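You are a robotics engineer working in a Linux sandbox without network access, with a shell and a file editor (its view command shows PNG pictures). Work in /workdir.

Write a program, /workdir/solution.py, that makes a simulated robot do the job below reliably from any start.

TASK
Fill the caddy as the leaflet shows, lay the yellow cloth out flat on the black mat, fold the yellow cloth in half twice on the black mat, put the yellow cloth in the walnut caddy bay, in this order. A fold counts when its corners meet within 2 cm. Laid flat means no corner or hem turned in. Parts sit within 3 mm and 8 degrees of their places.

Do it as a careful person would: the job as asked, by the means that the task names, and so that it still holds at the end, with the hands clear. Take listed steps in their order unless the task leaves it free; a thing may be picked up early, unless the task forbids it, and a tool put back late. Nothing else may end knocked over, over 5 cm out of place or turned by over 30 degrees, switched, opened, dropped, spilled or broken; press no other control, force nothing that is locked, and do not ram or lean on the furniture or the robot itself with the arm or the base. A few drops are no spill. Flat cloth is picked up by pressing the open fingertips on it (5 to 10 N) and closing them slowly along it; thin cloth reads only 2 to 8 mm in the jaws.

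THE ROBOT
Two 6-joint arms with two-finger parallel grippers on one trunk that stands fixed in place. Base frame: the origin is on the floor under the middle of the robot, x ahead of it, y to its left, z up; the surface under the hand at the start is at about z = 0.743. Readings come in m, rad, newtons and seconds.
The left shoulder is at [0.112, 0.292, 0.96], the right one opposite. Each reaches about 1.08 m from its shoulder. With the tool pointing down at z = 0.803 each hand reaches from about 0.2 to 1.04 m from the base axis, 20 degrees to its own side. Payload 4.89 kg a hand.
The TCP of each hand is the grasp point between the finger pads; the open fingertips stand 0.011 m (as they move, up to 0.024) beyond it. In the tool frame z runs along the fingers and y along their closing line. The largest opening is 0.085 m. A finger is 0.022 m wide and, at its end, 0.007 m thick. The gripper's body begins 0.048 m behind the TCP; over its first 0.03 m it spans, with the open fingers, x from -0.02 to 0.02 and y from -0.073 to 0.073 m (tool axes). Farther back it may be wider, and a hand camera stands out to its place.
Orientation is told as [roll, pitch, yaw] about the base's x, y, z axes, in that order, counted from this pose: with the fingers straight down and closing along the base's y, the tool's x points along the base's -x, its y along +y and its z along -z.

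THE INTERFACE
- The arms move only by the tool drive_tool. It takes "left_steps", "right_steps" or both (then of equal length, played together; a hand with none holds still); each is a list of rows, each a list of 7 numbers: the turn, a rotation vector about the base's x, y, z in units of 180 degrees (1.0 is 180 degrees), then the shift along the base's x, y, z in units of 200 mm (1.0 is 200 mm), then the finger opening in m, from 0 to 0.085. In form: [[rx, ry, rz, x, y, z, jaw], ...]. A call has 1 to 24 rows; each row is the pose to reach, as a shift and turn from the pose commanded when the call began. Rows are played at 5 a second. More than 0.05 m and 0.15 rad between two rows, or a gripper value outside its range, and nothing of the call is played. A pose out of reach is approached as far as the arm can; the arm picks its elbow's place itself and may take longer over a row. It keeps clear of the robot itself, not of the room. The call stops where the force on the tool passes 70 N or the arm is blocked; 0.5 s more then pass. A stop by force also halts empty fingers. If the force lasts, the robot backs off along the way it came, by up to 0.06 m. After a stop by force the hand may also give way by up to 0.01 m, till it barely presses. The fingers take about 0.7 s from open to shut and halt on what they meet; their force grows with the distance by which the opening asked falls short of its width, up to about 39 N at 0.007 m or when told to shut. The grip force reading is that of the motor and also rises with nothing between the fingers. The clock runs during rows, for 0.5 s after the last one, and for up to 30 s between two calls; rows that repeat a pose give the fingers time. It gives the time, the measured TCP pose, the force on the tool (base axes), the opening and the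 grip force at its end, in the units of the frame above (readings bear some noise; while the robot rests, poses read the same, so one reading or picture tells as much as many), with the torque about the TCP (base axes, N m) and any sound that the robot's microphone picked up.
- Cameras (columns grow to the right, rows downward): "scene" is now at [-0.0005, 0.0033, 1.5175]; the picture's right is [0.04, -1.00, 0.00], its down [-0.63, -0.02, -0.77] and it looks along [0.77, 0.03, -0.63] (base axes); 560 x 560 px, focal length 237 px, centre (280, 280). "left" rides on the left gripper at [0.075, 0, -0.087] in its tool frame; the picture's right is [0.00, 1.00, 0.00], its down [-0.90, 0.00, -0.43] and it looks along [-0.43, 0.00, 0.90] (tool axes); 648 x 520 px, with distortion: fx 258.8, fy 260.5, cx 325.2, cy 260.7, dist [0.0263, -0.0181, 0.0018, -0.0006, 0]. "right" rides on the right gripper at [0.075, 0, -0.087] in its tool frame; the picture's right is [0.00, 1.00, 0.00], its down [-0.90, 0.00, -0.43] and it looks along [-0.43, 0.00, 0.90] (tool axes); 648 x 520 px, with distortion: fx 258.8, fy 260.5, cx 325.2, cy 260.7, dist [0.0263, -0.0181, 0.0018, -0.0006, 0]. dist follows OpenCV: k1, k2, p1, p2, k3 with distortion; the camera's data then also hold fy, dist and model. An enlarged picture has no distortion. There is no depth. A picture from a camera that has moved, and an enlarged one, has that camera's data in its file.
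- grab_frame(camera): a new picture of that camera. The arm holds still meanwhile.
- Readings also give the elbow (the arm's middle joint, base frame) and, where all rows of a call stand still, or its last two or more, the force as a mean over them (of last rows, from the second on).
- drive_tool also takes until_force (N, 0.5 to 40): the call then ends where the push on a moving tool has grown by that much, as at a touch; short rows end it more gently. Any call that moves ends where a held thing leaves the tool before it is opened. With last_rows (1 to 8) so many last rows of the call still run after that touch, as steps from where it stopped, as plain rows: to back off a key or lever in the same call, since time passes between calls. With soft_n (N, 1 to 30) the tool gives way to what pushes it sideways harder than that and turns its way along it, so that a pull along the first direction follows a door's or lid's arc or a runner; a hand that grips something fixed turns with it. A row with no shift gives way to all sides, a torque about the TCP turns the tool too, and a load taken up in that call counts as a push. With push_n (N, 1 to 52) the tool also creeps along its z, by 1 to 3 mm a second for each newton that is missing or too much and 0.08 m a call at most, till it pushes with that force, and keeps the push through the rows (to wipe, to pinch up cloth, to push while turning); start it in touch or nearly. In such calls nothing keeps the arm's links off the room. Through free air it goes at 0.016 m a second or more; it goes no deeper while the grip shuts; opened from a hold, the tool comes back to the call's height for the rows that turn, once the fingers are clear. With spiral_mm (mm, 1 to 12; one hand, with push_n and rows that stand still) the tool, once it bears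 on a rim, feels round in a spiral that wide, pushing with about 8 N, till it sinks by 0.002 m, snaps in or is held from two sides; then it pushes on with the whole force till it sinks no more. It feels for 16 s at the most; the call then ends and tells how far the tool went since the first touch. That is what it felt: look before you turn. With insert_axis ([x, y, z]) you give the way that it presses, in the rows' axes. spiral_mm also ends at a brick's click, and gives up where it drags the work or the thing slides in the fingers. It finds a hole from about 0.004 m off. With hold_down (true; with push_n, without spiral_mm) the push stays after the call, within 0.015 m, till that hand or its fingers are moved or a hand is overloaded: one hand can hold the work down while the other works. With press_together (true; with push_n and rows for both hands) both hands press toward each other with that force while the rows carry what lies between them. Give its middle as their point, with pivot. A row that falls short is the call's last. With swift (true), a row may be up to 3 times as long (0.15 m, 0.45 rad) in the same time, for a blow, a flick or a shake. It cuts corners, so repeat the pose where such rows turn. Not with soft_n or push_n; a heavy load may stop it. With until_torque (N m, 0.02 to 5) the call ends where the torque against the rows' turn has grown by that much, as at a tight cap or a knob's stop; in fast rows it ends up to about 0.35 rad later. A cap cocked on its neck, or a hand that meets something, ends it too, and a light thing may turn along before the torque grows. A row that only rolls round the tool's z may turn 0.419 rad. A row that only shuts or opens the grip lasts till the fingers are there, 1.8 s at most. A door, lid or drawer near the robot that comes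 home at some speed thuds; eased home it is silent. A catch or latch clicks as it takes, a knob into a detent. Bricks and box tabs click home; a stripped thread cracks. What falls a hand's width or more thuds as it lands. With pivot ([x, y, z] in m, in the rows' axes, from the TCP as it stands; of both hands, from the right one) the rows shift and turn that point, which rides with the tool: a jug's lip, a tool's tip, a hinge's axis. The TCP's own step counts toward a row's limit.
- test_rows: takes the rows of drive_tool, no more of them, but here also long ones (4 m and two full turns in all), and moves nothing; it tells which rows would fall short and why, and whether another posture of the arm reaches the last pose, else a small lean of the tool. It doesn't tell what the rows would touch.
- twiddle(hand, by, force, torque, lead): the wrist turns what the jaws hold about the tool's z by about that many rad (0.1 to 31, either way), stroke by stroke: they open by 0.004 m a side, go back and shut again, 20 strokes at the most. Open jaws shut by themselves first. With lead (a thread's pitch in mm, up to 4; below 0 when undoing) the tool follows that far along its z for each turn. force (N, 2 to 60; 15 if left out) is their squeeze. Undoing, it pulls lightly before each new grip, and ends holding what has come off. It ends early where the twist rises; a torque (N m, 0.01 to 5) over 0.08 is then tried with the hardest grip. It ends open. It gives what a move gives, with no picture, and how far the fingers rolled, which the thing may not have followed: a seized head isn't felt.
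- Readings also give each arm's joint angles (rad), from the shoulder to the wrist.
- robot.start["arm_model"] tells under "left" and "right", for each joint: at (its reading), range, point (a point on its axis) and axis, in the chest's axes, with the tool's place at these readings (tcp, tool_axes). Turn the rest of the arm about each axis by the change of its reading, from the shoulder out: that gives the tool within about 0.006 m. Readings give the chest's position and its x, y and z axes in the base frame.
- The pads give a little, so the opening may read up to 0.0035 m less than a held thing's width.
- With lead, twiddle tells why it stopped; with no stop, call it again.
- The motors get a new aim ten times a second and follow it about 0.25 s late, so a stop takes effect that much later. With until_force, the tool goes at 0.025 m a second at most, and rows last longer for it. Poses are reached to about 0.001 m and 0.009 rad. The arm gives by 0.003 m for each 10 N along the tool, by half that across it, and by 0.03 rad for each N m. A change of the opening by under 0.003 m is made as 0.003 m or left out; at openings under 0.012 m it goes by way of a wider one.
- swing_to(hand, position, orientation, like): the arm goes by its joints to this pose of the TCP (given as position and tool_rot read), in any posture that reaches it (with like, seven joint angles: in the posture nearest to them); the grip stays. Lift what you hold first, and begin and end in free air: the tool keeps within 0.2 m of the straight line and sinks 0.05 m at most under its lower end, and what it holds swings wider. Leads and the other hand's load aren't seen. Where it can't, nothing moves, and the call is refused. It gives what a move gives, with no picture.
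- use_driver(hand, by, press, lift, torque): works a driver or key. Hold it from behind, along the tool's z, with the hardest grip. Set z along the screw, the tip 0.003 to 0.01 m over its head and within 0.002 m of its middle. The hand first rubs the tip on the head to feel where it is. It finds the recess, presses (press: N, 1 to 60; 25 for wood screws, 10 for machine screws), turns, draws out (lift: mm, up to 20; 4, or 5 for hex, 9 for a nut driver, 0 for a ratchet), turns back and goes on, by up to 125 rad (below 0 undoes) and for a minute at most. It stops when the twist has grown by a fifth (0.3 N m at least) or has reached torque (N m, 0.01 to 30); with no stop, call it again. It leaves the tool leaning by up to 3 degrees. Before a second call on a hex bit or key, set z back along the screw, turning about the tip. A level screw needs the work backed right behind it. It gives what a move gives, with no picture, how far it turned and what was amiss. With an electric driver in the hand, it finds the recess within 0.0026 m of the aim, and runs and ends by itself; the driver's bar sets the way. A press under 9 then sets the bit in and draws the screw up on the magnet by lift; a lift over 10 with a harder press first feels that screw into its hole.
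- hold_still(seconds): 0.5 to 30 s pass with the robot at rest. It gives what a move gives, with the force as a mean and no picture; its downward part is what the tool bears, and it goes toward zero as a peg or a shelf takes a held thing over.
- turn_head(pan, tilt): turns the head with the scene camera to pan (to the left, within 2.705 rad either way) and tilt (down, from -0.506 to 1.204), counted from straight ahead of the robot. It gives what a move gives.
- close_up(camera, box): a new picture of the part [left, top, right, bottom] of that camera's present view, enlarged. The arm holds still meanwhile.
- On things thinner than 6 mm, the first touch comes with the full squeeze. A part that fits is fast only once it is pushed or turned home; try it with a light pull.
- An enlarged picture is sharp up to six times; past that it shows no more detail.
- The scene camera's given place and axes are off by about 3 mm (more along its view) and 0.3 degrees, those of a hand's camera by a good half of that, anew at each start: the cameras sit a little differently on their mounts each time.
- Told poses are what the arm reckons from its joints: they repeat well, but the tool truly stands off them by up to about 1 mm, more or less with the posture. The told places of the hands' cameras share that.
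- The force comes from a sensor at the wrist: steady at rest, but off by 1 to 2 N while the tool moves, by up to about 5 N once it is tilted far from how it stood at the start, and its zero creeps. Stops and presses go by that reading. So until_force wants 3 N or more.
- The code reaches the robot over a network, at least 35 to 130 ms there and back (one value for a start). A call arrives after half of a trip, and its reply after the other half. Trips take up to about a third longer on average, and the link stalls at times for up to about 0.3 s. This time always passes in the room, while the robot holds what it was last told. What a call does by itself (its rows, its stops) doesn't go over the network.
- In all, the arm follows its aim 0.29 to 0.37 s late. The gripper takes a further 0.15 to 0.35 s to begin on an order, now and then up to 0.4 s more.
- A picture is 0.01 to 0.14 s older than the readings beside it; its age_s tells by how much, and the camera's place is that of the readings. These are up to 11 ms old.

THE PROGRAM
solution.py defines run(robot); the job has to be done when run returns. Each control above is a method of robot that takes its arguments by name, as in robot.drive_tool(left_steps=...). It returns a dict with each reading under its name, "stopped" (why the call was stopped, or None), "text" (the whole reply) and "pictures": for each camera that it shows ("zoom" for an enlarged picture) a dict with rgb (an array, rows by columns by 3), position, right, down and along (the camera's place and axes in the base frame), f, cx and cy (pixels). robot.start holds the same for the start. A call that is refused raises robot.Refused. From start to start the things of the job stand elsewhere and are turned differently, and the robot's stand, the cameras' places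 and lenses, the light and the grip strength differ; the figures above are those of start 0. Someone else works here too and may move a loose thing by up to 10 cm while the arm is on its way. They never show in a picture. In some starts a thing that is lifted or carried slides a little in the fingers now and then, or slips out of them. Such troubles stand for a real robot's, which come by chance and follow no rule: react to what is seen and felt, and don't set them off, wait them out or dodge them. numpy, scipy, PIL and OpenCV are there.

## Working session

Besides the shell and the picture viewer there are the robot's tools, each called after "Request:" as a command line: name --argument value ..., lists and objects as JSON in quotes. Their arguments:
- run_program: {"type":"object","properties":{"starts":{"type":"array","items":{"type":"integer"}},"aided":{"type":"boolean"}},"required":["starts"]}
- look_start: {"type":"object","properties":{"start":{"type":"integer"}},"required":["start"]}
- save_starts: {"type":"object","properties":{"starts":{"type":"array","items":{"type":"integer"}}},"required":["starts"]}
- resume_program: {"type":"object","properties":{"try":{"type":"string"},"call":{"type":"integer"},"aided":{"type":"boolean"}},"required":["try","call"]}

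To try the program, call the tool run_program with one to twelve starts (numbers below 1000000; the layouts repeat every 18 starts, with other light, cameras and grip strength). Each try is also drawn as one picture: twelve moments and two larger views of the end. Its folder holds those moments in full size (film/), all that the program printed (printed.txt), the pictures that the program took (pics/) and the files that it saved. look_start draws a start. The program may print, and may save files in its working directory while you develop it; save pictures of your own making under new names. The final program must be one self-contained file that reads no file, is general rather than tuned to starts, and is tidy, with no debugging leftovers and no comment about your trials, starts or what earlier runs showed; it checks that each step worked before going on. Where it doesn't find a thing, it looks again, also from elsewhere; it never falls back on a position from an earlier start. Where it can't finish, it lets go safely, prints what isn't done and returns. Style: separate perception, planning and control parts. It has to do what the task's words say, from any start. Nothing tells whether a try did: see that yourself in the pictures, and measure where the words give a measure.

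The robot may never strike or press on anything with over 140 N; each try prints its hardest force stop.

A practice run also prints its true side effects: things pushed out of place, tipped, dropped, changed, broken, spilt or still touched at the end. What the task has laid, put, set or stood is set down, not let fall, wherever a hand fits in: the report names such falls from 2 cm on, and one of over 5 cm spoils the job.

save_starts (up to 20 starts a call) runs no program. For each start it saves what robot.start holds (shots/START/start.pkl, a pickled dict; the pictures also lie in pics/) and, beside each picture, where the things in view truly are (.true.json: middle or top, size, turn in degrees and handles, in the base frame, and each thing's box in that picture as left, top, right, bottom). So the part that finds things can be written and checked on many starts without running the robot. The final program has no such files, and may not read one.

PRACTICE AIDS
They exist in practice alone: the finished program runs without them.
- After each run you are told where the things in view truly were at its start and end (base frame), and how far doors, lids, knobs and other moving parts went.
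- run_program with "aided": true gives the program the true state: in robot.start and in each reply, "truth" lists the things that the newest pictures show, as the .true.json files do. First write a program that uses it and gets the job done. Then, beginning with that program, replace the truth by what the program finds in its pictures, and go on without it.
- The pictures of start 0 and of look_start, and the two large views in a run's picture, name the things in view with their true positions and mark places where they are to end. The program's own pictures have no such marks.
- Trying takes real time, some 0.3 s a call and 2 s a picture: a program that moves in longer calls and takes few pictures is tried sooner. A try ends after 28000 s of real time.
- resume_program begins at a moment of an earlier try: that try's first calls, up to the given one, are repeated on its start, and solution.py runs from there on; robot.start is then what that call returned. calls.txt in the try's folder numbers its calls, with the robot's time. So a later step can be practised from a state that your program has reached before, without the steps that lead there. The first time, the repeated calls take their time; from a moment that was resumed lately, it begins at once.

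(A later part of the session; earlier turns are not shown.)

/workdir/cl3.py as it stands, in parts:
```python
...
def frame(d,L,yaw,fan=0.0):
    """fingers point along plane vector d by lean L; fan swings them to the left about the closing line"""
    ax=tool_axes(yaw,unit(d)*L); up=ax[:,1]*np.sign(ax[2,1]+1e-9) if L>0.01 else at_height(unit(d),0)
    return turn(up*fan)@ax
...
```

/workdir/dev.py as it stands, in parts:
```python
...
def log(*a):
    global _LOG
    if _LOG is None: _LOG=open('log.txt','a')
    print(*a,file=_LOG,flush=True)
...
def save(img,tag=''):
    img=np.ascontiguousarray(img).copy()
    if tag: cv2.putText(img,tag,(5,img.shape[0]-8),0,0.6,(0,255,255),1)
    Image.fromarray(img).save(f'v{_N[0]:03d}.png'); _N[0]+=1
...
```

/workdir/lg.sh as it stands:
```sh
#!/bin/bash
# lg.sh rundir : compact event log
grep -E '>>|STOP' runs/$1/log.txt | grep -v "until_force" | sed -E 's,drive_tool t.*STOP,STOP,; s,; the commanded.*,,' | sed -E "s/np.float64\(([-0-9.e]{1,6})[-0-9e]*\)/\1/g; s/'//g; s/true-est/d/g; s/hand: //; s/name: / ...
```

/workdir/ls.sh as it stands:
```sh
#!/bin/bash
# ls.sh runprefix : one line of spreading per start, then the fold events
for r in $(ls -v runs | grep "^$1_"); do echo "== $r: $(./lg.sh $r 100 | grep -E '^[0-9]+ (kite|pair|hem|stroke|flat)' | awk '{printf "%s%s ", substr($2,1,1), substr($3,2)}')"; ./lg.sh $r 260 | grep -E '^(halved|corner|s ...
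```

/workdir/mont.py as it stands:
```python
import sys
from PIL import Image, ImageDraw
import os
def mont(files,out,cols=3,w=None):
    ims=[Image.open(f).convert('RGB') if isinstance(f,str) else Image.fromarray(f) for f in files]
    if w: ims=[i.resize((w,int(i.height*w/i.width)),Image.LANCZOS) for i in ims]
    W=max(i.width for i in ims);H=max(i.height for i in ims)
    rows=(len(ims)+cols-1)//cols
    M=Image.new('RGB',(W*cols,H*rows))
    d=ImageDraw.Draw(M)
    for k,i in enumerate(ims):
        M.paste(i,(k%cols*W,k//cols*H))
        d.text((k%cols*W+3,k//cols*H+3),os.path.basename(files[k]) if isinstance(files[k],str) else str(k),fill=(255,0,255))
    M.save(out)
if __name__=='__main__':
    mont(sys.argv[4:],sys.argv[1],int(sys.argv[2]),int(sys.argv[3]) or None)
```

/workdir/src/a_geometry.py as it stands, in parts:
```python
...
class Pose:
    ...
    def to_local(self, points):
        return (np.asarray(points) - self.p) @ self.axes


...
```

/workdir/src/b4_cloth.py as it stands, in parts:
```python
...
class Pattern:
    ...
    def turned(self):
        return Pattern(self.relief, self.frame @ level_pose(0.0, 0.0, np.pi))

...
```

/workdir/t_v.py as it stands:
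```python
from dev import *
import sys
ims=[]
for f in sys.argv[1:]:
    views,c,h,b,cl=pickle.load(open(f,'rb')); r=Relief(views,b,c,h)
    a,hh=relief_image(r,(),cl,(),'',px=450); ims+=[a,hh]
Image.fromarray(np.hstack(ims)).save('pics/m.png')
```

Request:
run_program --starts '[7,9,17,1,11,8]' --aided true

```text
start 7: the program ran to its end; ended at 492 s after 219 calls; force stops 0; side effects: none; picture: runs/069_start7/film.png
truly, at the start (base frame, m): table oil bottle middle [0.924, 0.218, 0.784], turned -105.0 degrees; wood soap bottle middle [0.758, 0.45, 0.78], turned 32.0 degrees; touch up pen middle [0.879, 0.368, 0.792], turned -95.0 degrees; cork block middle [0.705, 0.207, 0.763], turned 9.0 degrees; wax tin middle [0.801, 0.515, 0.758], turned -91.0 degrees; wax applicator middle [0.59, 0.474, 0.765], turned 46.0 degrees; filler stick middle [0.678, 0.368, 0.766], turned 109.0 degrees; filler stick middle [1.014, 0.241, 0.766], turned 129.0 degrees; filler stick middle [0.888, 0.278, 0.766], turned -31.0 degrees; yellow cloth middle [0.573, 0.309, 0.76], its own corners [[0.529, 0.317, 0.741], [0.561, 0.203, 0.741], [0.513, 0.275, 0.741], [0.644, 0.393, 0.742]], 19% lying open; black mat top [0.712, -0.035, 0.743], turned -90.0 degrees; walnut caddy bay top [0.651, -0.355, 0.746], turned -90.0 degrees; walnut caddy middle [0.707, -0.355, 0.757], turned -90.0 degrees; pen holder middle [0.813, 0.374, 0.752], turned -95.0 degrees
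truly, at the end (base frame, m): table oil bottle middle [0.924, 0.218, 0.784], turned -105.0 degrees; wood soap bottle middle [0.758, 0.45, 0.78], turned 32.0 degrees; touch up pen middle [0.879, 0.368, 0.792], turned -95.0 degrees; cork block middle [0.705, 0.209, 0.763], turned 7.0 degrees; wax tin middle [0.801, 0.515, 0.758], turned -91.0 degrees; wax applicator middle [0.59, 0.474, 0.765], turned 46.0 degrees; filler stick middle [0.678, 0.368, 0.766], turned 109.0 degrees; filler stick middle [1.014, 0.241, 0.766], turned 129.0 degrees; filler stick middle [0.888, 0.278, 0.766], turned -31.0 degrees; yellow cloth middle [0.649, -0.33, 0.749], its own corners [[0.706, -0.254, 0.747], [0.707, -0.258, 0.755], [0.704, -0.254, 0.751], [0.705, -0.254, 0.749]], 26% lying open; black mat top [0.712, -0.035, 0.743], turned -90.0 degrees; walnut caddy bay top [0.651, -0.355, 0.746], turned -90.0 degrees; walnut caddy middle [0.707, -0.355, 0.757], turned -90.0 degrees
folded

start 9: the program ran to its end; ended at 298 s after 131 calls; force stops 0; side effects: none; picture: runs/069_start9/film.png
truly, at the start (base frame, m): table oil bottle middle [0.969, 0.293, 0.784], turned 84.0 degrees; wood soap bottle middle [0.787, 0.509, 0.78], turned 154.0 degrees; touch up pen middle [1.017, 0.445, 0.792], turned -85.0 degrees; cork block middle [1.065, 0.285, 0.763], turned 70.0 degrees; wax tin middle [0.834, 0.245, 0.758], turned -10.0 degrees; wax applicator middle [0.86, 0.351, 0.765], turned 169.0 degrees; filler stick middle [0.902, 0.287, 0.766], turned -119.0 degrees; filler stick middle [0.772, 0.278, 0.766], turned -164.0 degrees; yellow cloth middle [0.683, 0.343, 0.76], its own corners [[0.629, 0.346, 0.741], [0.673, 0.242, 0.741], [0.626, 0.295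, 0.759], [0.711, 0.46, 0.741]], 22% lying open; black mat top [0.812, 0.015, 0.743], turned -90.0 degrees; walnut caddy bay top [0.751, -0.305, 0.746], turned -90.0 degrees; pen holder middle [0.951, 0.439, 0.752], turned -85.0 degrees
truly, at the end (base frame, m): table oil bottle middle [0.969, 0.293, 0.784], turned 84.0 degrees; wood soap bottle middle [0.787, 0.509, 0.78], turned 154.0 degrees; touch up pen middle [1.017, 0.445, 0.792], turned -85.0 degrees; cork block middle [1.065, 0.285, 0.763], turned 70.0 degrees; wax tin middle [0.834, 0.245, 0.758], turned -10.0 degrees; wax applicator middle [0.86, 0.351, 0.765], turned 169.0 degrees; filler stick middle [0.916, 0.251, 0.766], turned -59.0 degrees; filler stick middle [0.902, 0.287, 0.766], turned -119.0 degrees; filler stick middle [0.772, 0.278, 0.766], turned -164.0 degrees; yellow cloth middle [0.758, -0.307, 0.75], its own corners [[0.832, -0.25, 0.752], [0.831, -0.243, 0.747], [0.847, -0.268, 0.752], [0.835, -0.246, 0.754]], 27% lying open; black mat top [0.812, 0.015, 0.743], turned -90.0 degrees; walnut caddy bay top [0.751, -0.305, 0.746], turned -90.0 degrees; walnut caddy middle [0.807, -0.305, 0.757], turned -90.0 degrees
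folded

start 17: the program ran to its end; ended at 533 s after 237 calls; force stops 0; side effects: none; picture: runs/069_start17/film.png
truly, at the start (base frame, m): table oil bottle middle [0.605, 0.205, 0.784], turned -38.0 degrees; wood soap bottle middle [0.772, 0.394, 0.78], turned 43.0 degrees; touch up pen middle [0.651, 0.402, 0.792], turned -89.0 degrees; cork block middle [0.62, 0.289, 0.763], turned -120.0 degrees; wax tin middle [0.851, 0.322, 0.758], turned 60.0 degrees; wax applicator middle [0.722, 0.228, 0.765], turned -35.0 degrees; filler stick middle [0.666, 0.322, 0.766], turned 165.0 degrees; filler stick middle [0.758, 0.331, 0.766], turned 180.0 degrees; filler stick middle [0.455, 0.19, 0.766], turned -102.0 degrees; yellow cloth middle [0.385, 0.294, 0.763], its own corners [[0.335, 0.298, 0.741], [0.379, 0.196, 0.741], [0.327, 0.242, 0.749], [0.446, 0.359, 0.741]], 21% lying open; black mat top [0.512, -0.035, 0.743], turned -90.0 degrees; walnut caddy bay top [0.451, -0.355, 0.746], turned -90.0 degrees; pen holder middle [0.585, 0.4, 0.752], turned -89.0 degrees; leaflet middle [0.834, -0.127, 0.873], turned -97.0 degrees; walnut caddy middle [0.507, -0.355, 0.757], turned -90.0 degrees
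truly, at the end (base frame, m): table oil bottle middle [0.605, 0.205, 0.784], turned -38.0 degrees; wood soap bottle middle [0.772, 0.394, 0.78], turned 43.0 degrees; touch up pen middle [0.651, 0.402, 0.792], turned -89.0 degrees; cork block middle [0.62, 0.289, 0.763], turned -120.0 degrees; wax tin middle [0.851, 0.322, 0.758], turned 60.0 degrees; wax applicator middle [0.722, 0.228, 0.765], turned -35.0 degrees; filler stick middle [0.666, 0.322, 0.766], turned 165.0 degrees; filler stick middle [0.758, 0.331, 0.766], turned 180.0 degrees; filler stick middle [0.455, 0.19, 0.766], turned -102.0 degrees; yellow cloth middle [0.466, -0.347, 0.75], its own corners [[0.526, -0.268, 0.749], [0.534, -0.273, 0.748], [0.532, -0.268, 0.747], [0.53, -0.281, 0.749]], 25% lying open; black mat top [0.512, -0.035, 0.743], turned -90.0 degrees; walnut caddy bay top [0.451, -0.355, 0.746], turned -90.0 degrees; walnut caddy middle [0.507, -0.355, 0.757], turned -90.0 degrees; pen holder middle [0.585, 0.4, 0.752], turned -89.0 degrees
stowed

start 1: the program ran to its end; ended at 674 s after 283 calls; force stops 0; side effects: none; picture: runs/069_start1/film.png
truly, at the start (base frame, m): table oil bottle middle [0.819, 0.268, 0.784], turned -45.0 degrees; wood soap bottle middle [0.987, 0.199, 0.78], turned -168.0 degrees; touch up pen middle [0.935, 0.407, 0.792], turned -85.0 degrees; cork block middle [0.747, 0.344, 0.763], turned 76.0 degrees; wax tin middle [0.902, 0.302, 0.758], turned 49.0 degrees; wax applicator middle [0.782, 0.489, 0.765], turned -156.0 degrees; filler stick middle [0.817, 0.198, 0.766], turned 110.0 degrees; filler stick middle [1.004, 0.315, 0.766], turned 0.0 degrees; filler stick middle [0.744, 0.227, 0.766], turned 28.0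 degrees; yellow cloth middle [0.646, 0.303, 0.762], its own corners [[0.596, 0.306, 0.744], [0.647, 0.218, 0.741], [0.595, 0.262, 0.743], [0.666, 0.419, 0.741]], 20% lying open; black mat top [0.762, -0.035, 0.743], turned -90.0 degrees; walnut caddy bay top [0.701, -0.355, 0.746], turned -90.0 degrees; pen holder middle [0.869, 0.402, 0.752], turned -85.0 degrees
truly, at the end (base frame, m): table oil bottle middle [0.819, 0.268, 0.784], turned -45.0 degrees; wood soap bottle middle [0.987, 0.199, 0.78], turned -168.0 degrees; touch up pen middle [0.935, 0.407, 0.792], turned -85.0 degrees; cork block middle [0.747, 0.344, 0.763], turned 76.0 degrees; wax tin middle [0.902, 0.302, 0.758], turned 49.0 degrees; wax applicator middle [0.782, 0.489, 0.765], turned -156.0 degrees; filler stick middle [0.817, 0.198, 0.766], turned 110.0 degrees; filler stick middle [1.004, 0.315, 0.766], turned 0.0 degrees; filler stick middle [0.744, 0.227, 0.766], turned 28.0 degrees; yellow cloth middle [0.703, -0.332, 0.75], its own corners [[0.755, -0.254, 0.748], [0.758, -0.254, 0.747], [0.753, -0.255, 0.756], [0.742, -0.254, 0.75]], 26% lying open; black mat top [0.762, -0.035, 0.743], turned -90.0 degrees; walnut caddy bay top [0.701, -0.355, 0.746], turned -90.0 degrees; walnut caddy middle [0.757, -0.355, 0.757], turned -90.0 degrees
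folded

start 11: the program ran to its end; ended at 596 s after 255 calls; force stops 0; side effects: none; picture: runs/069_start11/film.png
truly, at the start (base frame, m): table oil bottle middle [0.968, 0.359, 0.784], turned 107.0 degrees; wood soap bottle middle [0.774, 0.301, 0.78], turned 166.0 degrees; touch up pen middle [0.931, 0.43, 0.792], turned -90.0 degrees; cork block middle [0.749, 0.518, 0.763], turned -155.0 degrees; wax tin middle [0.929, 0.265, 0.758], turned -65.0 degrees; wax applicator middle [0.838, 0.349, 0.765], turned 83.0 degrees; filler stick middle [0.826, 0.492, 0.766], turned -18.0 degrees; filler stick middle [0.933, 0.554, 0.766], turned 116.0 degrees; filler stick middle [0.683, 0.216, 0.766], turned 21.0 degrees; yellow cloth middle [0.642, 0.387, 0.76], its own corners [[0.598, 0.384, 0.741], [0.66, 0.296, 0.741], [0.58, 0.387, 0.741], [0.663, 0.489, 0.741]], 21% lying open; black mat top [0.762, 0.015, 0.743], turned -90.0 degrees; walnut caddy bay top [0.701, -0.305, 0.746], turned -90.0 degrees; walnut caddy middle [0.757, -0.305, 0.757], turned -90.0 degrees
truly, at the end (base frame, m): table oil bottle middle [0.968, 0.359, 0.784], turned 107.0 degrees; wood soap bottle middle [0.774, 0.301, 0.78], turned 166.0 degrees; touch up pen middle [0.931, 0.43, 0.792], turned -90.0 degrees; cork block middle [0.749, 0.518, 0.763], turned -155.0 degrees; wax tin middle [0.929, 0.265, 0.758], turned -65.0 degrees; wax applicator middle [0.838, 0.349, 0.765], turned 83.0 degrees; filler stick middle [0.826, 0.492, 0.766], turned -18.0 degrees; filler stick middle [0.933, 0.554, 0.766], turned 116.0 degrees; filler stick middle [0.683, 0.216, 0.766], turned 21.0 degrees; yellow cloth middle [0.687, 0.119, 0.748], its own corners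 [[0.777, 0.196, 0.746], [0.622, 0.084, 0.748], [0.755, 0.184, 0.744], [0.76, 0.186, 0.744]], 27% lying open; black mat top [0.762, 0.015, 0.743], turned -90.0 degrees; walnut caddy bay top [0.701, -0.305, 0.746], turned -90.0 degrees
flat

start 8: the program ran to its end; ended at 691 s after 301 calls; force stops 0; side effects: none; picture: runs/069_start8/film.png
truly, at the start (base frame, m): table oil bottle middle [0.582, 0.193, 0.784], turned -130.0 degrees; wood soap bottle middle [0.822, 0.211, 0.78], turned -160.0 degrees; touch up pen middle [0.672, 0.354, 0.792], turned -78.0 degrees; cork block middle [0.798, 0.331, 0.763], turned -123.0 degrees; wax tin middle [0.746, 0.197, 0.758], turned -132.0 degrees; wax applicator middle [0.789, 0.426, 0.765], turned -138.0 degrees; filler stick middle [0.712, 0.256, 0.766], turned -99.0 degrees; filler stick middle [0.671, 0.19, 0.766], turned 4.0 degrees; filler stick middle [0.579, 0.269, 0.766], turned 42.0 degrees; yellow cloth middle [0.397, 0.36, 0.76], its own corners [[0.347, 0.349, 0.741], [0.418, 0.287, 0.741], [0.34, 0.303, 0.752], [0.419, 0.488, 0.741]], 24% lying open; black mat top [0.512, -0.035, 0.743], turned -90.0 degrees; walnut caddy bay top [0.451, -0.355, 0.746], turned -90.0 degrees; pen holder middle [0.607, 0.341, 0.752], turned -78.0 degrees; leaflet middle [0.828, -0.119, 0.873], turned -97.0 degrees; walnut caddy middle [0.507, -0.355, 0.757], turned -90.0 degrees
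truly, at the end (base frame, m): table oil bottle middle [0.582, 0.193, 0.784], turned -130.0 degrees; wood soap bottle middle [0.822, 0.211, 0.78], turned -160.0 degrees; touch up pen middle [0.672, 0.354, 0.792], turned -78.0 degrees; cork block middle [0.798, 0.331, 0.763], turned -123.0 degrees; wax tin middle [0.746, 0.197, 0.758], turned -132.0 degrees; wax applicator middle [0.789, 0.426, 0.765], turned -138.0 degrees; filler stick middle [0.712, 0.256, 0.766], turned -99.0 degrees; filler stick middle [0.671, 0.19, 0.766], turned 4.0 degrees; filler stick middle [0.579, 0.269, 0.766], turned 42.0 degrees; yellow cloth middle [0.503, -0.036, 0.746], its own corners [[0.356, 0.083, 0.754], [0.612, 0.116, 0.754], [0.625, -0.167, 0.758], [0.387, -0.177, 0.744]], 86% lying open; black mat top [0.512, -0.035, 0.743], turned -90.0 degrees; walnut caddy bay top [0.451, -0.355, 0.746], turned -90.0 degrees; leaflet middle [0.828, -0.119, 0.873], turned -97.0 degrees; walnut caddy middle [0.507, -0.355, 0.757], turned -90.0 degrees; pen holder middle [0.607, 0.341, 0.752], turned -78.0 degrees
the cloth could not be laid flat
```

```bash
cd /workdir; ./ls.sh 069 | cut -c1-200; grep -c . runs/069_start*/log.txt; grep -h "STOP" runs/069_start*/log.txt | sed 's/.*STOP//' | cut -c1-70 | sed 's/[0-9.]\+/N/g' | sort | uniq -c
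```

```text
== 069_start1: k.17 k.27 p.28 p.26 k.25 p.4 p.7 p.82 p.69 s.71 s.89 h.85 s.79 f.01 
13 flat 1.01 [] {gaps: [7, 7, 5, 3]} @ 222
halved {outer: [[134, 150], [137, -149]], tops: [[140, 150], [137, -148]], true: [[129, 151], [133, 148], [129, -147], [125, -139]], @: 232}
corner {at: ([136., 143.]), true: [[130, 142], [135, 141], [124, 52], [120, 53]]} @ 248
stack {top: [72, 64], outer: ([76., 73.]), true: [[68, 73], [74, 72], [68, 68], [62, 70]]}
14 folded 0.25 [] {stack: (([148., 152.]), 0.99, 0.01)} spread 12: 11,167,1 17,166,1 11,162,13 5,164,3 @ 257
plough {w: 0.0046}
stack {top: [70, 55], outer: ([78., 73.]), true: [[74, 73], [78, 72], [68, 60], [57, 70]]}
15 folded 0.25 [] {stack: (([153., 151.]), 0.96, 0.019)} spread 21: -9,-231,5 -5,-231,5 -13,-245,13 -25,-237,10 @ 267
stack {top: [70, 55], outer: ([78., 73.]), true: [[75, 73], [78, 72], [68, 60], [58, 70]]}
16 folded 0.25 [] {stack: (([153., 151.]), 0.96, 0.02)} spread 20: -7,-218,5 -4,-218,5 -11,-232,13 -23,-224,8 @ 275
stack {top: [70, 59], outer: ([75., 69.]), true: [[71, 63], [74, 62], [69, 63], [58, 66]]}
17 folded 0.25 [] {stack: (([152., 150.]), 0.95, 0.011)} spread 16: -7,-218,5 -4,-218,4 -9,-219,13 -20,-218,7 @ 283
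== 069_start7: k.17 k.38 p.5 p.56 s.82 s.92 h.9 s.8 s.01 f.02 
9 flat 1.02 [] {gaps: [3, 3, 4, 3]} @ 150
halved {outer: [[134, 149], [131, -149]], tops: [[133, 148], [132, -148]], true: [[134, 147], [133, -150], [128, -149], [133, 144]], @: 160}
corner {at: ([135., 143.]), true: [[134, 143], [136, 50], [131, 51], [132, 140]]} @ 176
stack {top: [78, 65], outer: ([77., 74.]), true: [[69, 75], [75, 68], [70, 72], [68, 73]]}
10 folded 0.26 [] {stack: (([151., 151.]), 0.98, 0.01)} spread 9: 14,168,1 20,161,6 15,165,4 13,166,2 @ 185
plough {w: 0.0099}
stack {top: [77, 55], outer: ([76., 72.]), true: [[73, 73], [75, 60], [70, 72], [72, 71]]}
11 folded 0.26 [] {stack: (([150., 152.]), 0.99, 0.018)} spread 13: 6,-246,4 8,-259,8 3,-248,7 5,-248,5 @ 195
stack {top: [76, 55], outer: ([76., 73.]), true: [[74, 73], [74, 60], [71, 71], [72, 72]]}
12 folded 0.25 [] {stack: (([149., 150.]), 0.99, 0.018)} spread 13: 1,-233,4 3,-246,8 -2,-235,8 -1,-234,5 @ 203
stack {top: [78, 51], outer: ([75., 73.]), true: [[74, 74], [77, 55], [71, 71], [72, 72]]}
13 folded 0.26 [] {stack: (([149., 151.]), 0.99, 0.021)} spread 19: -4,-220,4 2,-238,9 -6,-223,9 -5,-222,5 @ 211
stack {top: [76, 56], outer: ([76., 69.]), true: [[74, 64], [75, 60], [73, 64], [73, 64]]}
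14 folded 0.25 [] {stack: (([148., 151.]), 0.98, 0.012)} spread 5: -5,-220,4 -4,-224,12 -7,-220,8 -6,-220,6 @ 219
== 069_start8: k.22 k.24 k.29 k.28 k.29 k.29 p.27 k.33 p.18 k.26 k.34 k.39 k.47 p.37 p.56 p.67 s.73 s.77 s.81 s.86 
== 069_start9: k.2 k.28 p.48 s.76 f.0 
4 flat 1 [] {gaps: [4, 6, 6, 5]} @ 86
halved {outer: [[134, 149], [133, -146]], tops: [[132, 152], [132, -144]], true: [[129, 141], [133, 147], [133, -144], [132, -147]], @: 96}
corner {at: ([134., 144.]), true: [[130, 134], [132, 142], [126, 52], [124, 52]]} @ 112
stack {top: [72, 71], outer: ([75., 75.]), true: [[73, 63], [73, 69], [72, 64], [68, 76]]}
5 folded 0.26 [] {stack: (([148., 152.]), 1, 0.005)} spread 14: -26,151,5 -26,157,1 -27,152,9 -31,164,8 @ 121
plough {w: 0.0024}
stack {top: [82, 58], outer: ([82., 73.]), true: [[65, 65], [63, 72], [83, 50], [67, 70]]}
6 folded 0.26 [] {stack: (([164., 151.]), 0.93, 0.015)} spread 30: 20,-266,9 19,-259,4 35,-284,9 23,-262,11 @ 131
== 069_start11: k.18 k.27 k.36 p.39 p.73 s.81 s.99 h.97 s.78 s.96 s.98 h.96 s.81 f.03 
13 flat 1.03 [] {gaps: [3, 7, 7, 4]} @ 196
halved {outer: [[137, 150], [132, -148]], tops: [[133, 148], [130, -152]], true: [[131, -145], [133, -149], [134, 149], [129, 144]], @: 206}
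corner {at: ([134., 146.]), true: [[130, 52], [-4, -1], [134, 146], [129, 142]]} @ 222
stack {top: False, outer: ([75., 77.]), true: [[65, 71], [-66, -60], [74, 78], [70, 73]]}
14 folded 0.26 [] {stack: (([148., 157.]), 0.96, inf)} spread 197: -15,162,15 -146,31,12 -6,169,1 -10,164,2 @ 231
stack {top: False, outer: ([76., 79.]), true: [[71, 76], [-66, -57], [70, 73], [74, 75]]}
15 folded 0.26 [] {stack: (([149., 159.]), 0.95, inf)} spread 192: -5,171,7 -143,39,10 -6,168,1 -2,170,1 @ 239
stack {top: False, outer: ([80., 77.]), true: [[78, 72], [-70, -49], [66, 64], [70, 67]]}
16 folded 0.26 [] {stack: (([156., 154.]), 0.94, inf)} spread 191: 6,176,5 -142,55,10 -6,168,1 -2,171,1 @ 247
stack {top: False, outer: ([83., 75.]), true: [[82, 71], [-69, -45], [61, 58], [66, 60]]}
17 folded 0.27 [] {stack: (([166., 155.]), 0.93, inf)} spread 191: 16,181,3 -139,69,5 -6,169,1 -1,171,1 @ 255
== 069_start17: k.18 k.29 p.39 p.44 h.72 s.68 s.7 h.72 s.69 p.71 s.78 f.03 
11 flat 1.03 [] {gaps: [2, 4, 4, 4]} @ 175
halved {outer: [[133, 150], [134, -151]], tops: [[130, 150], [132, -150]], true: [[130, -151], [133, 144], [133, 151], [133, -147]], @: 186}
corner {at: ([137., 143.]), true: [[117, 52], [136, 135], [136, 143], [124, 51]]} @ 202
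stack {top: [71, 62], outer: ([76., 75.]), true: [[61, 74], [73, 65], [73, 72], [69, 61]]}
12 folded 0.26 [] {stack: (([150., 153.]), 0.97, 0.015)} spread 16: 98,174,4 110,164,2 110,171,1 106,161,3 @ 211
plough {w: 0.0022}
stack {top: [71, 56], outer: ([77., 73.]), true: [[66, 71], [74, 67], [72, 72], [70, 56]]}
13 folded 0.25 [] {stack: (([148., 150.]), 0.98, 0.018)} spread 16: 9,-257,7 17,-261,5 15,-256,4 13,-272,7 @ 221
stack {top: [70, 57], outer: ([76., 73.]), true: [[66, 71], [74, 67], [73, 73], [70, 57]]}
14 folded 0.25 [] {stack: (([149., 150.]), 0.98, 0.017)} spread 16: 12,-245,7 20,-249,5 18,-243,4 16,-259,7 @ 229
stack {top: [71, 60], outer: ([75., 74.]), true: [[66, 74], [74, 68], [72, 73], [69, 60]]}
15 folded 0.26 [] {stack: (([150., 151.]), 0.99, 0.014)} spread 14: 14,-233,6 22,-238,5 20,-233,4 18,-246,6 @ 237
runs/069_start1/log.txt:343
runs/069_start11/log.txt:312
runs/069_start17/log.txt:288
runs/069_start7/log.txt:270
runs/069_start8/log.txt:355
runs/069_start9/log.txt:158
      3  stopped in row N (left hand): the force on the tool changed by as mu
     23  stopped in row N (left hand): the force on the tool changed by as muc
      1  stopped in row N (left hand): the held thing left the tool; the comma
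      5  stopped in row N (right hand): the force on the tool changed by as m
     14  stopped in row N (right hand): the force on the tool changed by as mu
      2  stopped in row N (right hand): the held thing left the tool; the comm
```

```bash
cd /workdir; ./lg.sh 069_start8 130 | head -64 | sed 's/\[\] //; s/{cost: None}//' | paste -sd' ' | sed 's/ \([0-9]\+ \(kite\|pair\|hem\|stroke\)\)/\n\1/g' | cut -c1-230; python3 mont.py pics/m.png 6 260 $(ls runs/069_start8/v0*.png | head -18)
```

```text
calibrated {shares: array([1. , 1. , 1. , 1. , 1. , 1. , 1. , 1. , 0.99, 1. , 1. , 1. , 1. , 0.97])} bench {mat: array([ 0.5117, -0.036 , 0. ]), caddy: array([ 0.5076, -0.3565, 0. ]), leaflet: array([ 0.8317, -0.118 , 0. ]), yaw: 
0 kite 0.22  @ 27 pinch {w: [(left, 0.0085, 4.6, 7.0)]} #31 drive_tool t=59.5 {} | left n=5 [0.4084, 0.4586, 0.7949] [0.003, 0.003, -0.294] w=0.0 g=1.6 F=[0.5, 0.0, -0.3] STOP stopped in
1 kite 0.24  @ 38 pinch {w: [(left, 0.0015, 4.4, 5.4)]} hanging {F: [0.0, -0.0, 0.0], w: 0.0015}
2 kite 0.29  @ 54 pinch {w: [(right, 0.0, 3.9, 4.6)]}
3 kite 0.28  @ 64 pinch {w: [(right, 0.0, 4.0, 2.7)]} #68 drive_tool t=147.9 {} | right n=5 [0.4659, -0.0357, 0.7957] [0.0, 0.0, 0.882] w=0.0 g=21.5 F=[-0.6, -0.1, -0.3] STOP stopped i
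4 kite 0.29  @ 75 pinch {w: [(right, 0.0, 3.9, 2.2)]} #79 drive_tool t=167.6 {} | right n=5 [0.465, -0.0349, 0.7953] [-0.001, -0.003, 0.845] w=0.0 g=19.9 F=[-0.2, -0.6, -0.1] STOP stop
5 kite 0.29  @ 86 pinch {w: [(right, 0.0019, 4.2, 1.9)]} hanging {F: [-0.0, 0.0, -0.0], w: 0.0019}
6 pair 0.27 {cost: 11.1} @ 103 pinch {w: [(left, 0.0063, 4.2, 9.9)]} stretched {span: 0.242, w: [0.0022, 0.0019], way: -1, steps: True}
7 kite 0.33  @ 121 pinch {w: [(right, 0.0022, 5.7, 4.5)]} hanging {F: [-0.0, -0.0, 0.0], w: 0.0022}
8 pair 0.18 {cost: 9.1} @ 131 pinch {w: [(left, 0.0056, 4.6, 7.4)]} stretched {span: 0.28, w: [0.0022, 0.0022], way: 1, steps: True}
9 kite 0.26  @ 149 pinch {w: [(left, 0.0019, 3.7, 6.4)]} hanging {F: [0.0, -0.0, 0.0], w: 0.0015}
10 kite 0.34  @ 164 pinch {w: [(right, 0.0019, 4.1, 5.8)]} hanging {F: [-1.0, -1.0, -0.0], w: 0.0019}
11 kite 0.39  @ 182 pinch {w: [(left, 0.0015, 3.8, 6.1)]} hanging {F: [0.0, 0.0, 0.0], w: 0.0015}
12 kite 0.47  @ 199 pinch {w: [(right, 0.0019, 3.9, 2.1)]} hanging {F: [-0.0, -1.0, -0.0], w: 0.0019}
13 pair 0.37 {cost: 9.5} @ 212 pinch {w: [(left, 0.0019, 3.6, 4.1)]} stretched {span: 0.382, w: [0.0019, 0.0019], way: -1, steps: True}
14 pair 0.56 {cost: 7.7} @ 233 pinch {w: [(left, 0.0019, 3.6, 6.3)]} stretched {span: 0.286, w: [0.0019, 0.0019], way: -1, steps: True}
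15 pair 0.67 {cost: 14.2} @ 252 pinch {w: [(left, 0.0019, 3.5, 6.8), (right, 0.0022, 4.1, 5.2)]} stretched {span: 0.21, w: [0.0019, 0.0022], way: 1, steps: True}
16 stroke 0.73 {gaps: [90, 90, 67, 16]} @
270 stroked {why: stopped in row 13 (right hand), F: [[-0.0, -1.0, -0.0], [0.0, 1.0, 3.0]]}
17 stroke 0.77 {gaps: [78, 78, 53, 15]} @
279 stroked {why: stopped in row 11 (left hand):, F: [[-0.0, -0.0, 0.0], [1.0, 1.0, 2.0]]}
18 stroke 0.81 {gaps: [56, 57, 44, 15]} @
288 stroked {why: stopped in row 12 (right hand), F: [[0.0, -1.0, 3.0], [0.0, -0.0, 1.0]]}
19 stroke 0.86 {gaps: [43, 43, 33, 15]} @
297 stroked {why: stopped in row 10 (right hand), F: [[-1.0, -0.0, 3.0], [-2.0, -0.0, 5.0]]}
```

View /workdir/pics/m.png

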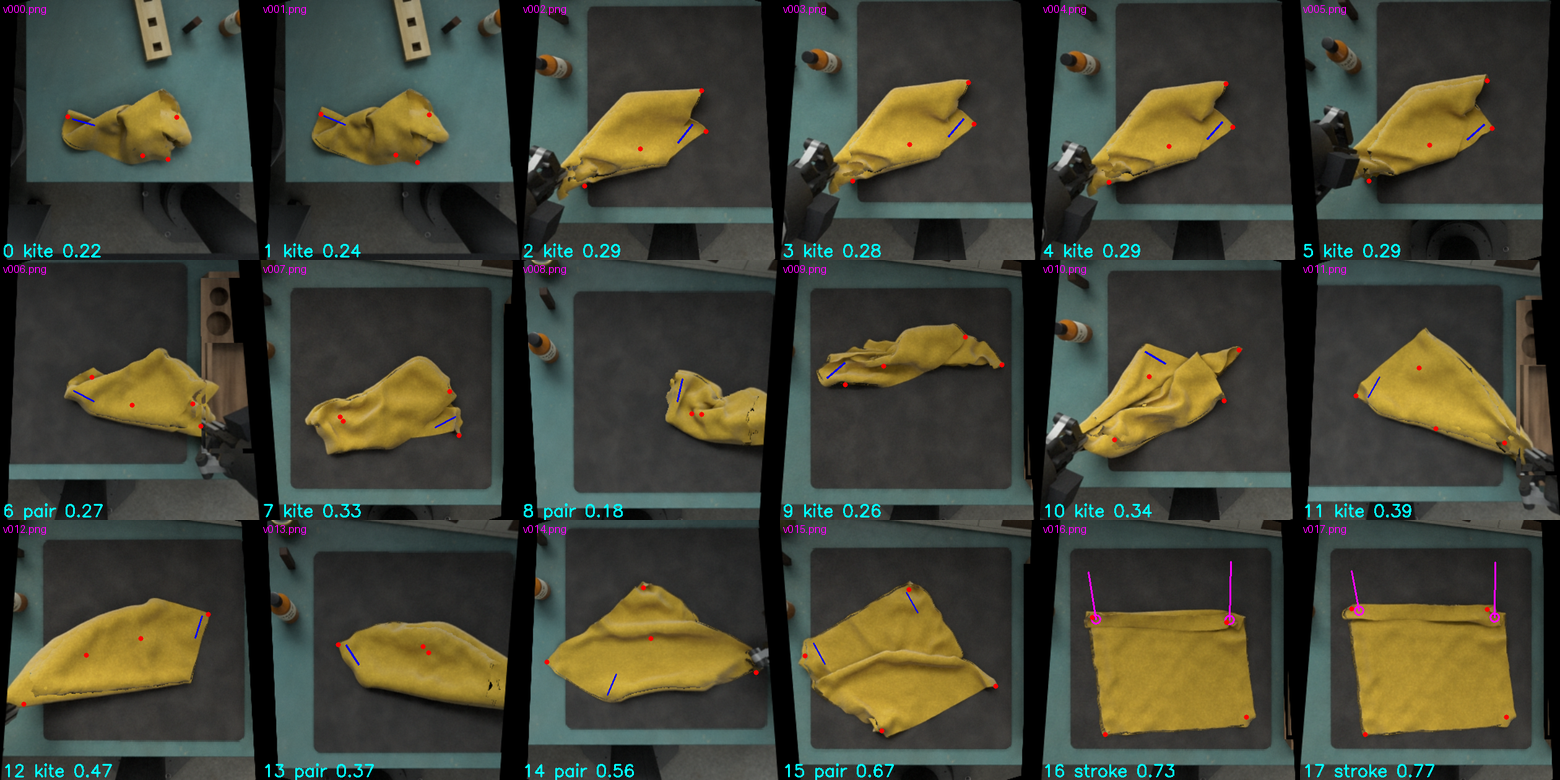

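```bash
cd /workdir; for r in 1 7 8 9 11 17; do echo "start $r: $(grep 'stroked' runs/069_start$r/log.txt | sed -E "s/.*'why': ('stopped in row ([0-9]+) \((.)|None).*/\2\3-/" | tr '\n' ' ')"; done; grep -B3 'stroked' runs/069_start8/log.txt | grep drive | sed -E 's/real [0-9.]+ //; s/drive_tool//' | cut -c1-330 | head -9; grep -n "stopped in row" runs/069_start8/calls.txt | tail -3 | cut -c1-600
```

```text
start 1: - - - - - 
start 7: - - - - - - - 
start 8: 13r- 11l- 12r- 10r- 
start 9: - 
start 11: - - - - - - - - - 
start 17: 11r- 11l- 10l- - - - 
#271  t=625.2 {} | left n=14 [0.5675, 0.1011, 0.8047] [0.003, 0.007, -1.413] w=0.0 g=23.6 F=[-0.1, -0.2, -0.1] | right n=14 [0.567, -0.1462, 0.8017] [0.0, 0.004, 1.557] w=0.0 g=23.5 F=[-0.4, 0.0, -0.4]
#272  t=626.7 {} | left n=3 [0.5683, 0.1013, 0.7718] [0.003, 0.007, -1.413] w=0.0 g=23.4 F=[0.0, -0.7, -0.2] | right n=3 [0.5662, -0.1471, 0.7714] [0.0, 0.004, 1.557] w=0.0 g=23.6 F=[-1.4, -0.8, 1.5]
#273  t=630.2 {'push_n': 7, 'until_force': 30} | left n=23 [0.5931, 0.1081, 0.7687] [0.003, 0.009, -1.413] w=0.0 g=23.8 F=[0.4, 0.7, 3.4] | right n=23 [0.5993, -0.1525, 0.7685] [0.003, 0.003, 1.557] w=0.0 g=22.7 F=[-0.2, -0.6, -0.4] STOP stopped in row 13 (right hand): the force on the tool changed by as much as was asked; the E
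#280  t=645.7 {} | left n=14 [0.5842, 0.0947, 0.7954] [-0.003, -0.003, -1.393] w=0.0 g=23.1 F=[0.0, -0.1, 0.3] | right n=14 [0.5712, -0.1562, 0.8005] [0.001, 0.003, 1.567] w=0.0 g=23.8 F=[-0.9, -0.2, -0.2]
#281  t=647.0 {} | left n=3 [0.5843, 0.095, 0.7713] [-0.003, -0.003, -1.393] w=0.0 g=23.5 F=[-0.2, -0.4, 0.3] | right n=3 [0.5717, -0.1561, 0.7714] [0.001, 0.003, 1.567] w=0.0 g=23.4 F=[-1.1, -0.5, 0.4]
#282  t=649.9 {'push_n': 7, 'until_force': 30} | left n=23 [0.5958, 0.1002, 0.7685] [-0.002, -0.003, -1.393] w=0.0 g=23.3 F=[1.1, 0.6, 2.3] | right n=23 [0.5895, -0.159, 0.7694] [0.0, 0.002, 1.567] w=0.0 g=23.0 F=[-0.2, -0.1, 0.5] STOP stopped in row 11 (left hand): the force on the tool changed by as much as was asked; the  EXT
#289  t=665.2 {} | left n=14 [0.5922, 0.1002, 0.7973] [-0.007, 0.002, -1.375] w=0.0 g=23.7 F=[-0.3, -0.4, 0.0] | right n=14 [0.6032, -0.1358, 0.7952] [0.004, 0.0, 1.213] w=0.0 g=23.0 F=[-0.3, -0.9, -0.6]
#290  t=666.5 {} | left n=3 [0.5923, 0.0998, 0.771] [-0.007, 0.002, -1.375] w=0.0 g=23.5 F=[0.0, -0.4, 0.6] | right n=3 [0.6033, -0.1358, 0.7713] [0.004, 0.0, 1.213] w=0.0 g=23.6 F=[-0.9, 0.3, -0.6]
#291  t=670.1 {'push_n': 7, 'until_force': 30} | left n=22 [0.6041, 0.1054, 0.7686] [-0.01, 0.0, -1.377] w=0.0 g=23.1 F=[0.4, -0.2, 0.7] | right n=22 [0.6191, -0.1628, 0.7688] [0.002, 0.0, 1.213] w=0.0 g=23.0 F=[0.3, -1.0, 3.4] STOP stopped in row 12 (right hand): the force on the tool changed by as much as was asked; the EXTRA 
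```

```bash
cd /workdir; for r in 11 9 17; do echo start $r; awk '/>> halved/{f=1} /folded/{f=0} f' runs/069_start$r/log.txt | grep drive | grep -E "w=0\.00" | sed -E 's/real [0-9.]+ t=[0-9.]+ \{\}//; s/drive_tool//; s/ n=[0-9]+ \[[^]]*\] \[[^]]*\]//g; s/ g=[0-9.]+//g' | tail -6| cut -c1-150; done; python3 t_v.py runs/069_start9/n00[56]_folded.pkl; cp pics/m.png pics/a.png; python3 t_v.py runs/069_start1/n01[45]_folded.pkl; cp pics/m.png pics/b.png; python3 -c "
from PIL import Image; import numpy as np
Image.fromarray(np.vstack([np.array(Image.open('/workdir/pics/%s.png'%k)) for k in 'ab'])).resize((1400,700)).save('/workdir/pics/m.png')"
```

```text
start 11
#216   | left w=0.002 F=[-0.8, 1.7, -0.8] | right w=0.0399 F=[-0.4, 0.5, 0.0]
#218   | left w=0.002 F=[-0.4, 1.9, 0.0] | right w=0.0399 F=[-0.9, 1.0, -0.2]
#219   | right w=0.0015 F=[-0.5, 1.6, -0.2]
#220   | left w=0.002 F=[-0.9, 1.3, 0.1] | right w=0.0015 F=[-0.2, -0.3, -0.2]
#221   | left w=0.002 F=[-0.2, 1.6, 0.0] | right w=0.0015 F=[-0.4, -0.1, 0.3]
#223   | left w=0.002 F=[0.4, 1.5, 0.3] | right w=0.0015 F=[-0.6, 0.5, -0.3]
start 9
#106   | left w=0.002 F=[-0.1, -0.5, -0.5] | right w=0.04 F=[-0.9, -0.6, -0.3]
#108   | left w=0.002 F=[0.1, -0.3, -0.1] | right w=0.04 F=[-1.0, -0.4, -0.4]
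#109   | right w=0.002 F=[-1.0, -0.1, -0.2]
#110   | left w=0.002 F=[0.2, -0.8, -0.9] | right w=0.002 F=[0.2, -0.1, -0.3]
#111   | left w=0.002 F=[0.1, -0.8, -0.7] | right w=0.002 F=[0.1, -0.3, -0.2]
#113   | left w=0.002 F=[-0.2, -0.7, 0.1] | right w=0.002 F=[0.3, -0.7, -0.2]
start 17
#196   | left w=0.0019 F=[-0.1, 1.1, -1.0] | right w=0.04 F=[-0.9, -2.2, 2.0]
#198   | left w=0.0019 F=[0.1, 1.2, -0.2] | right w=0.04 F=[-1.0, -2.1, 1.6]
#199   | right w=0.0022 F=[-1.1, -1.6, 1.8]
#200   | left w=0.0019 F=[0.5, 1.0, -0.3] | right w=0.0022 F=[0.6, -0.5, 0.6]
#201   | left w=0.0019 F=[0.0, 1.3, -0.8] | right w=0.0022 F=[0.7, -0.1, 0.8]
#203   | left w=0.0019 F=[0.1, 1.1, 0.1] | right w=0.0022 F=[1.2, -0.3, 3.2]
```

View /workdir/pics/m.png

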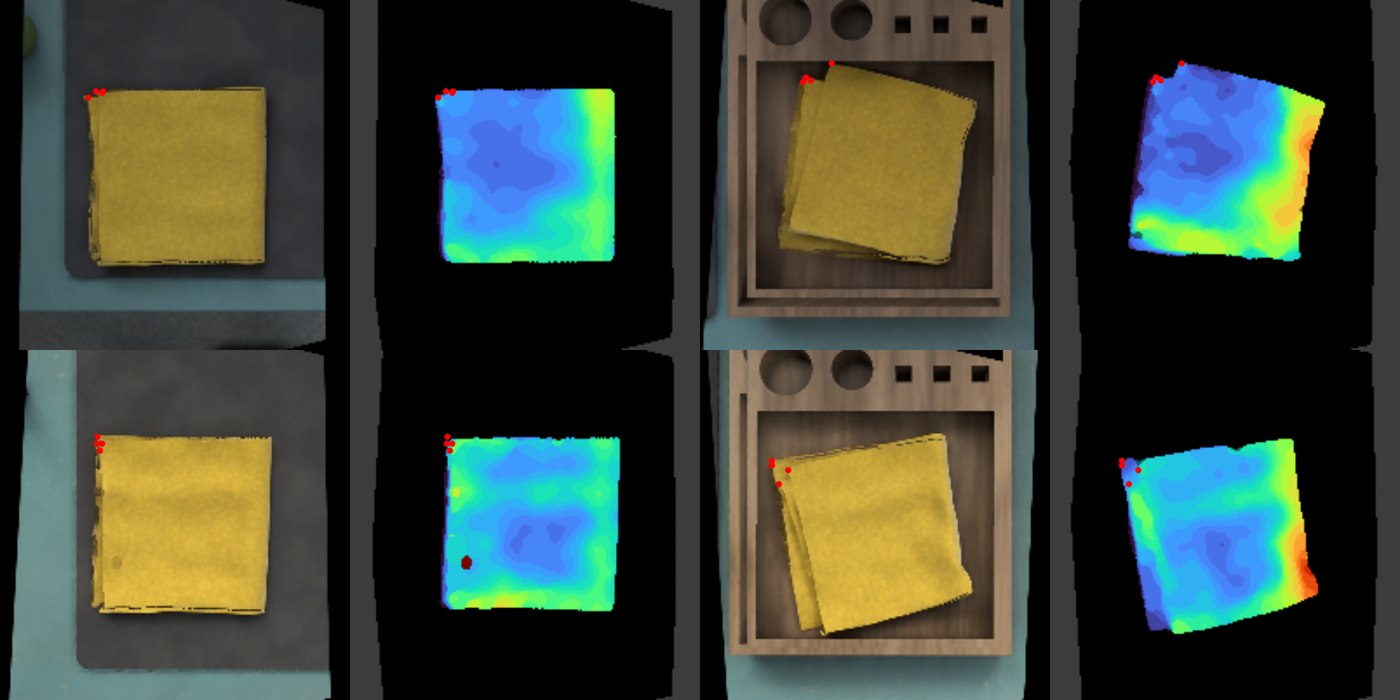

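```bash
cd /workdir; cat > t_stat.py <<'E'
import re,glob,sys
rows=[]
for f in sorted(sum((glob.glob(f'runs/{p}_*/log.txt') for p in sys.argv[1:]),[])):
    ev=[]
    for l in open(f):
        m=re.match(r'>> (\d+) (kite|pair|hem|stroke|flat) ([\d.]+)',l)
        if m: ev.append(dict(k=m[2],s=float(m[3]),fl=[],span=None,w=[]))
        elif l.startswith('>> pinch') and ev and not ev[-1]['fl']:
            l=re.sub(r'np.float\d+\(([^)]*)\)',r'\1',l); w=eval(l[9:])['w']; ev[-1]['fl']=[round(x[3],1) for x in w]; ev[-1]['w']=[x[1] for x in w]
        elif l.startswith('>> stretched') and ev: ev[-1]['span']=float(re.search(r"'span': (?:np.float64\()?([\d.]+)",l)[1])
    for n,e in enumerate(ev[:-1]):
        nxt=next((k-n for k in range(n+1,len(ev)) if ev[k]['s']>0.6),None)
        rows.append((e,ev[n+1]['s'],nxt,ev[n-1]['fl'] if n else []))
print('pair with anchor: flaw2(anchor flaw) span -> share [rounds to .6]')
print('; '.join(f"{e['fl'][0]}({p[0] if p else ''}) {e['span']}>{s} [{n}]" for e,s,n,p in sorted((r for r in rows if r[0]['k']=='pair' and len(r[0]['fl'])==1),key=lambda r:r[0]['fl'][0])))
print('pair both:'); print('; '.join(f"{e['s']} {e['fl']} {e['span']}>{s}" for e,s,n,p in rows if e['k']=='pair' and len(e['fl'])==2))
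k=[r for r in rows if r[0]['fl']]
print('pinches',sum(len(r[0]['w']) for r in k),'empty',sum(w<0.0007 for r in k for w in r[0]['w']))
E
python3 t_stat.py 063 065 069; cat > t_bias.py <<'E'
from dev import *
for run in sorted(glob.glob('runs/069_*')):
    f=glob.glob(run+'/d*_frame.pkl')
    if not f: continue
    pat=pickle.load(open(f[-1],'rb')).turned(); cl=pickle.load(open(sorted(glob.glob(run+'/n*_flat.pkl'))[-1],'rb'))[-1]
    print(run,sorted((pat.frame.to_local(c)[:2]*1000).round().tolist() for c in cl['own_corners']))
E
python3 t_bias.py
```

```text
pair with anchor: flaw2(anchor flaw) span -> share [rounds to .6]
1.5(4.1) 0.371>0.33 [3]; 1.9(1.9) 0.378>0.56 [2]; 2.0(4.5) 0.242>0.35 [5]; 2.4(1.9) 0.239>0.82 [1]; 2.5(4.0) 0.341>0.54 [2]; 2.8(1.6) 0.367>0.51 [2]; 2.8(3.5) 0.328>0.7 [1]; 3.1(1.5) 0.246>0.48 [2]; 3.2(2.6) 0.375>0.5 [2]; 3.5(3.2) 0.263>0.82 [1]; 3.8(9.4) 0.233>0.81 [1]; 3.8(2.8) 0.257>0.82 [1]; 3.9(2.8) 0.271>0.78 [1]; 4.1(2.1) 0.382>0.56 [2]; 4.3(1.6) 0.3>0.46 [3]; 4.4(2.5) 0.244>0.77 [1]; 5.0(4.3) 0.196>0.54 [2]; 5.1(2.5) 0.282>0.68 [1]; 5.2(3.9) 0.212>0.73 [1]; 5.5(2.0) 0.253>0.65 [1]; 5.7(3.9) 0.308>0.26 [4]; 5.8(3.9) 0.293>0.44 [2]; 6.0(2.5) 0.172>0.76 [1]; 6.3(4.1) 0.286>0.67 [1]; 6.6(4.4) 0.323>0.51 [6]; 6.9(6.6) 0.285>0.4 [5]; 7.3(4.7) 0.271>0.38 [8]; 7.4(4.5) 0.28>0.26 [7]; 7.6(4.5) 0.217>0.76 [1]; 7.6(2.3) 0.263>0.58 [2]; 7.9(3.4) 0.186>0.32 [5]; 8.5(5.7) 0.258>0.25 [3]; 9.4(3.1) 0.308>0.49 [2]; 9.9(1.9) 0.242>0.33 [9]; 10.3(2.5) 0.162>0.23 [None]; 11.4(2.8) 0.222>0.52 [2]; 15.0(2.7) 0.23>0.62 [1]
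pair both:
0.76 [6.4, 1.7] 0.232>0.81; 0.7 [2.8, 5.4] 0.223>0.75; 0.89 [3.1, 2.0] 0.258>0.81; 0.52 [5.0, 2.3] 0.241>0.78; 0.78 [2.7, 5.5] 0.258>0.78; 0.54 [6.5, 2.1] 0.231>0.73; 0.73 [2.6, 2.8] 0.266>0.81; 0.81 [3.1, 5.4] 0.216>0.78; 0.82 [3.0, 6.1] 0.267>0.77; 0.94 [1.6, 2.9] 0.269>0.81; 0.58 [2.7, 7.3] 0.246>0.83; 0.79 [5.3, 3.5] 0.199>0.79; 0.48 [5.3, 3.5] 0.256>0.71; 0.65 [5.3, 4.1] 0.271>0.77; 0.9 [1.5, 1.4] 0.269>0.87; 0.62 [1.8, 6.1] 0.187>0.64; 0.64 [6.0, 4.9] 0.236>0.68; 0.68 [1.8, 5.2] None>0.64; 0.64 [5.5, 5.3] 0.207>0.62; 0.62 [3.0, 4.7] 0.29>0.82; 0.77 [2.0, 3.6] 0.221>0.38; 0.81 [1.9, 5.1] None>0.82; 0.82 [6.5, 6.5] None>0.78; 0.78 [8.4, 5.4] None>0.8; 0.8 [4.8, 6.1] 0.258>0.74; 0.82 [3.4, 1.6] 0.219>0.69; 0.69 [8.6, 2.7] 0.226>0.71; 0.73 [3.4, 3.1] 0.239>0.81; 0.44 [3.6, 9.6] 0.263>0.72; 0.71 [5.8, 1.5] 0.27>0.78; 0.67 [6.8, 5.2] 0.21>0.73
pinches 227 empty 7
runs/069_start1 [[-143.0, 137.0], [-142.0, -148.0], [145.0, 148.0], [147.0, -147.0]]
runs/069_start11 [[-148.0, 141.0], [-146.0, -142.0], [145.0, 148.0], [148.0, -148.0]]
runs/069_start17 [[-148.0, -142.0], [-145.0, 149.0], [149.0, -154.0], [150.0, 145.0]]
runs/069_start7 [[-147.0, -149.0], [-143.0, 148.0], [147.0, 150.0], [149.0, -146.0]]
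runs/069_start9 [[-148.0, 151.0], [-144.0, -139.0], [145.0, 142.0], [148.0, -141.0]]
```

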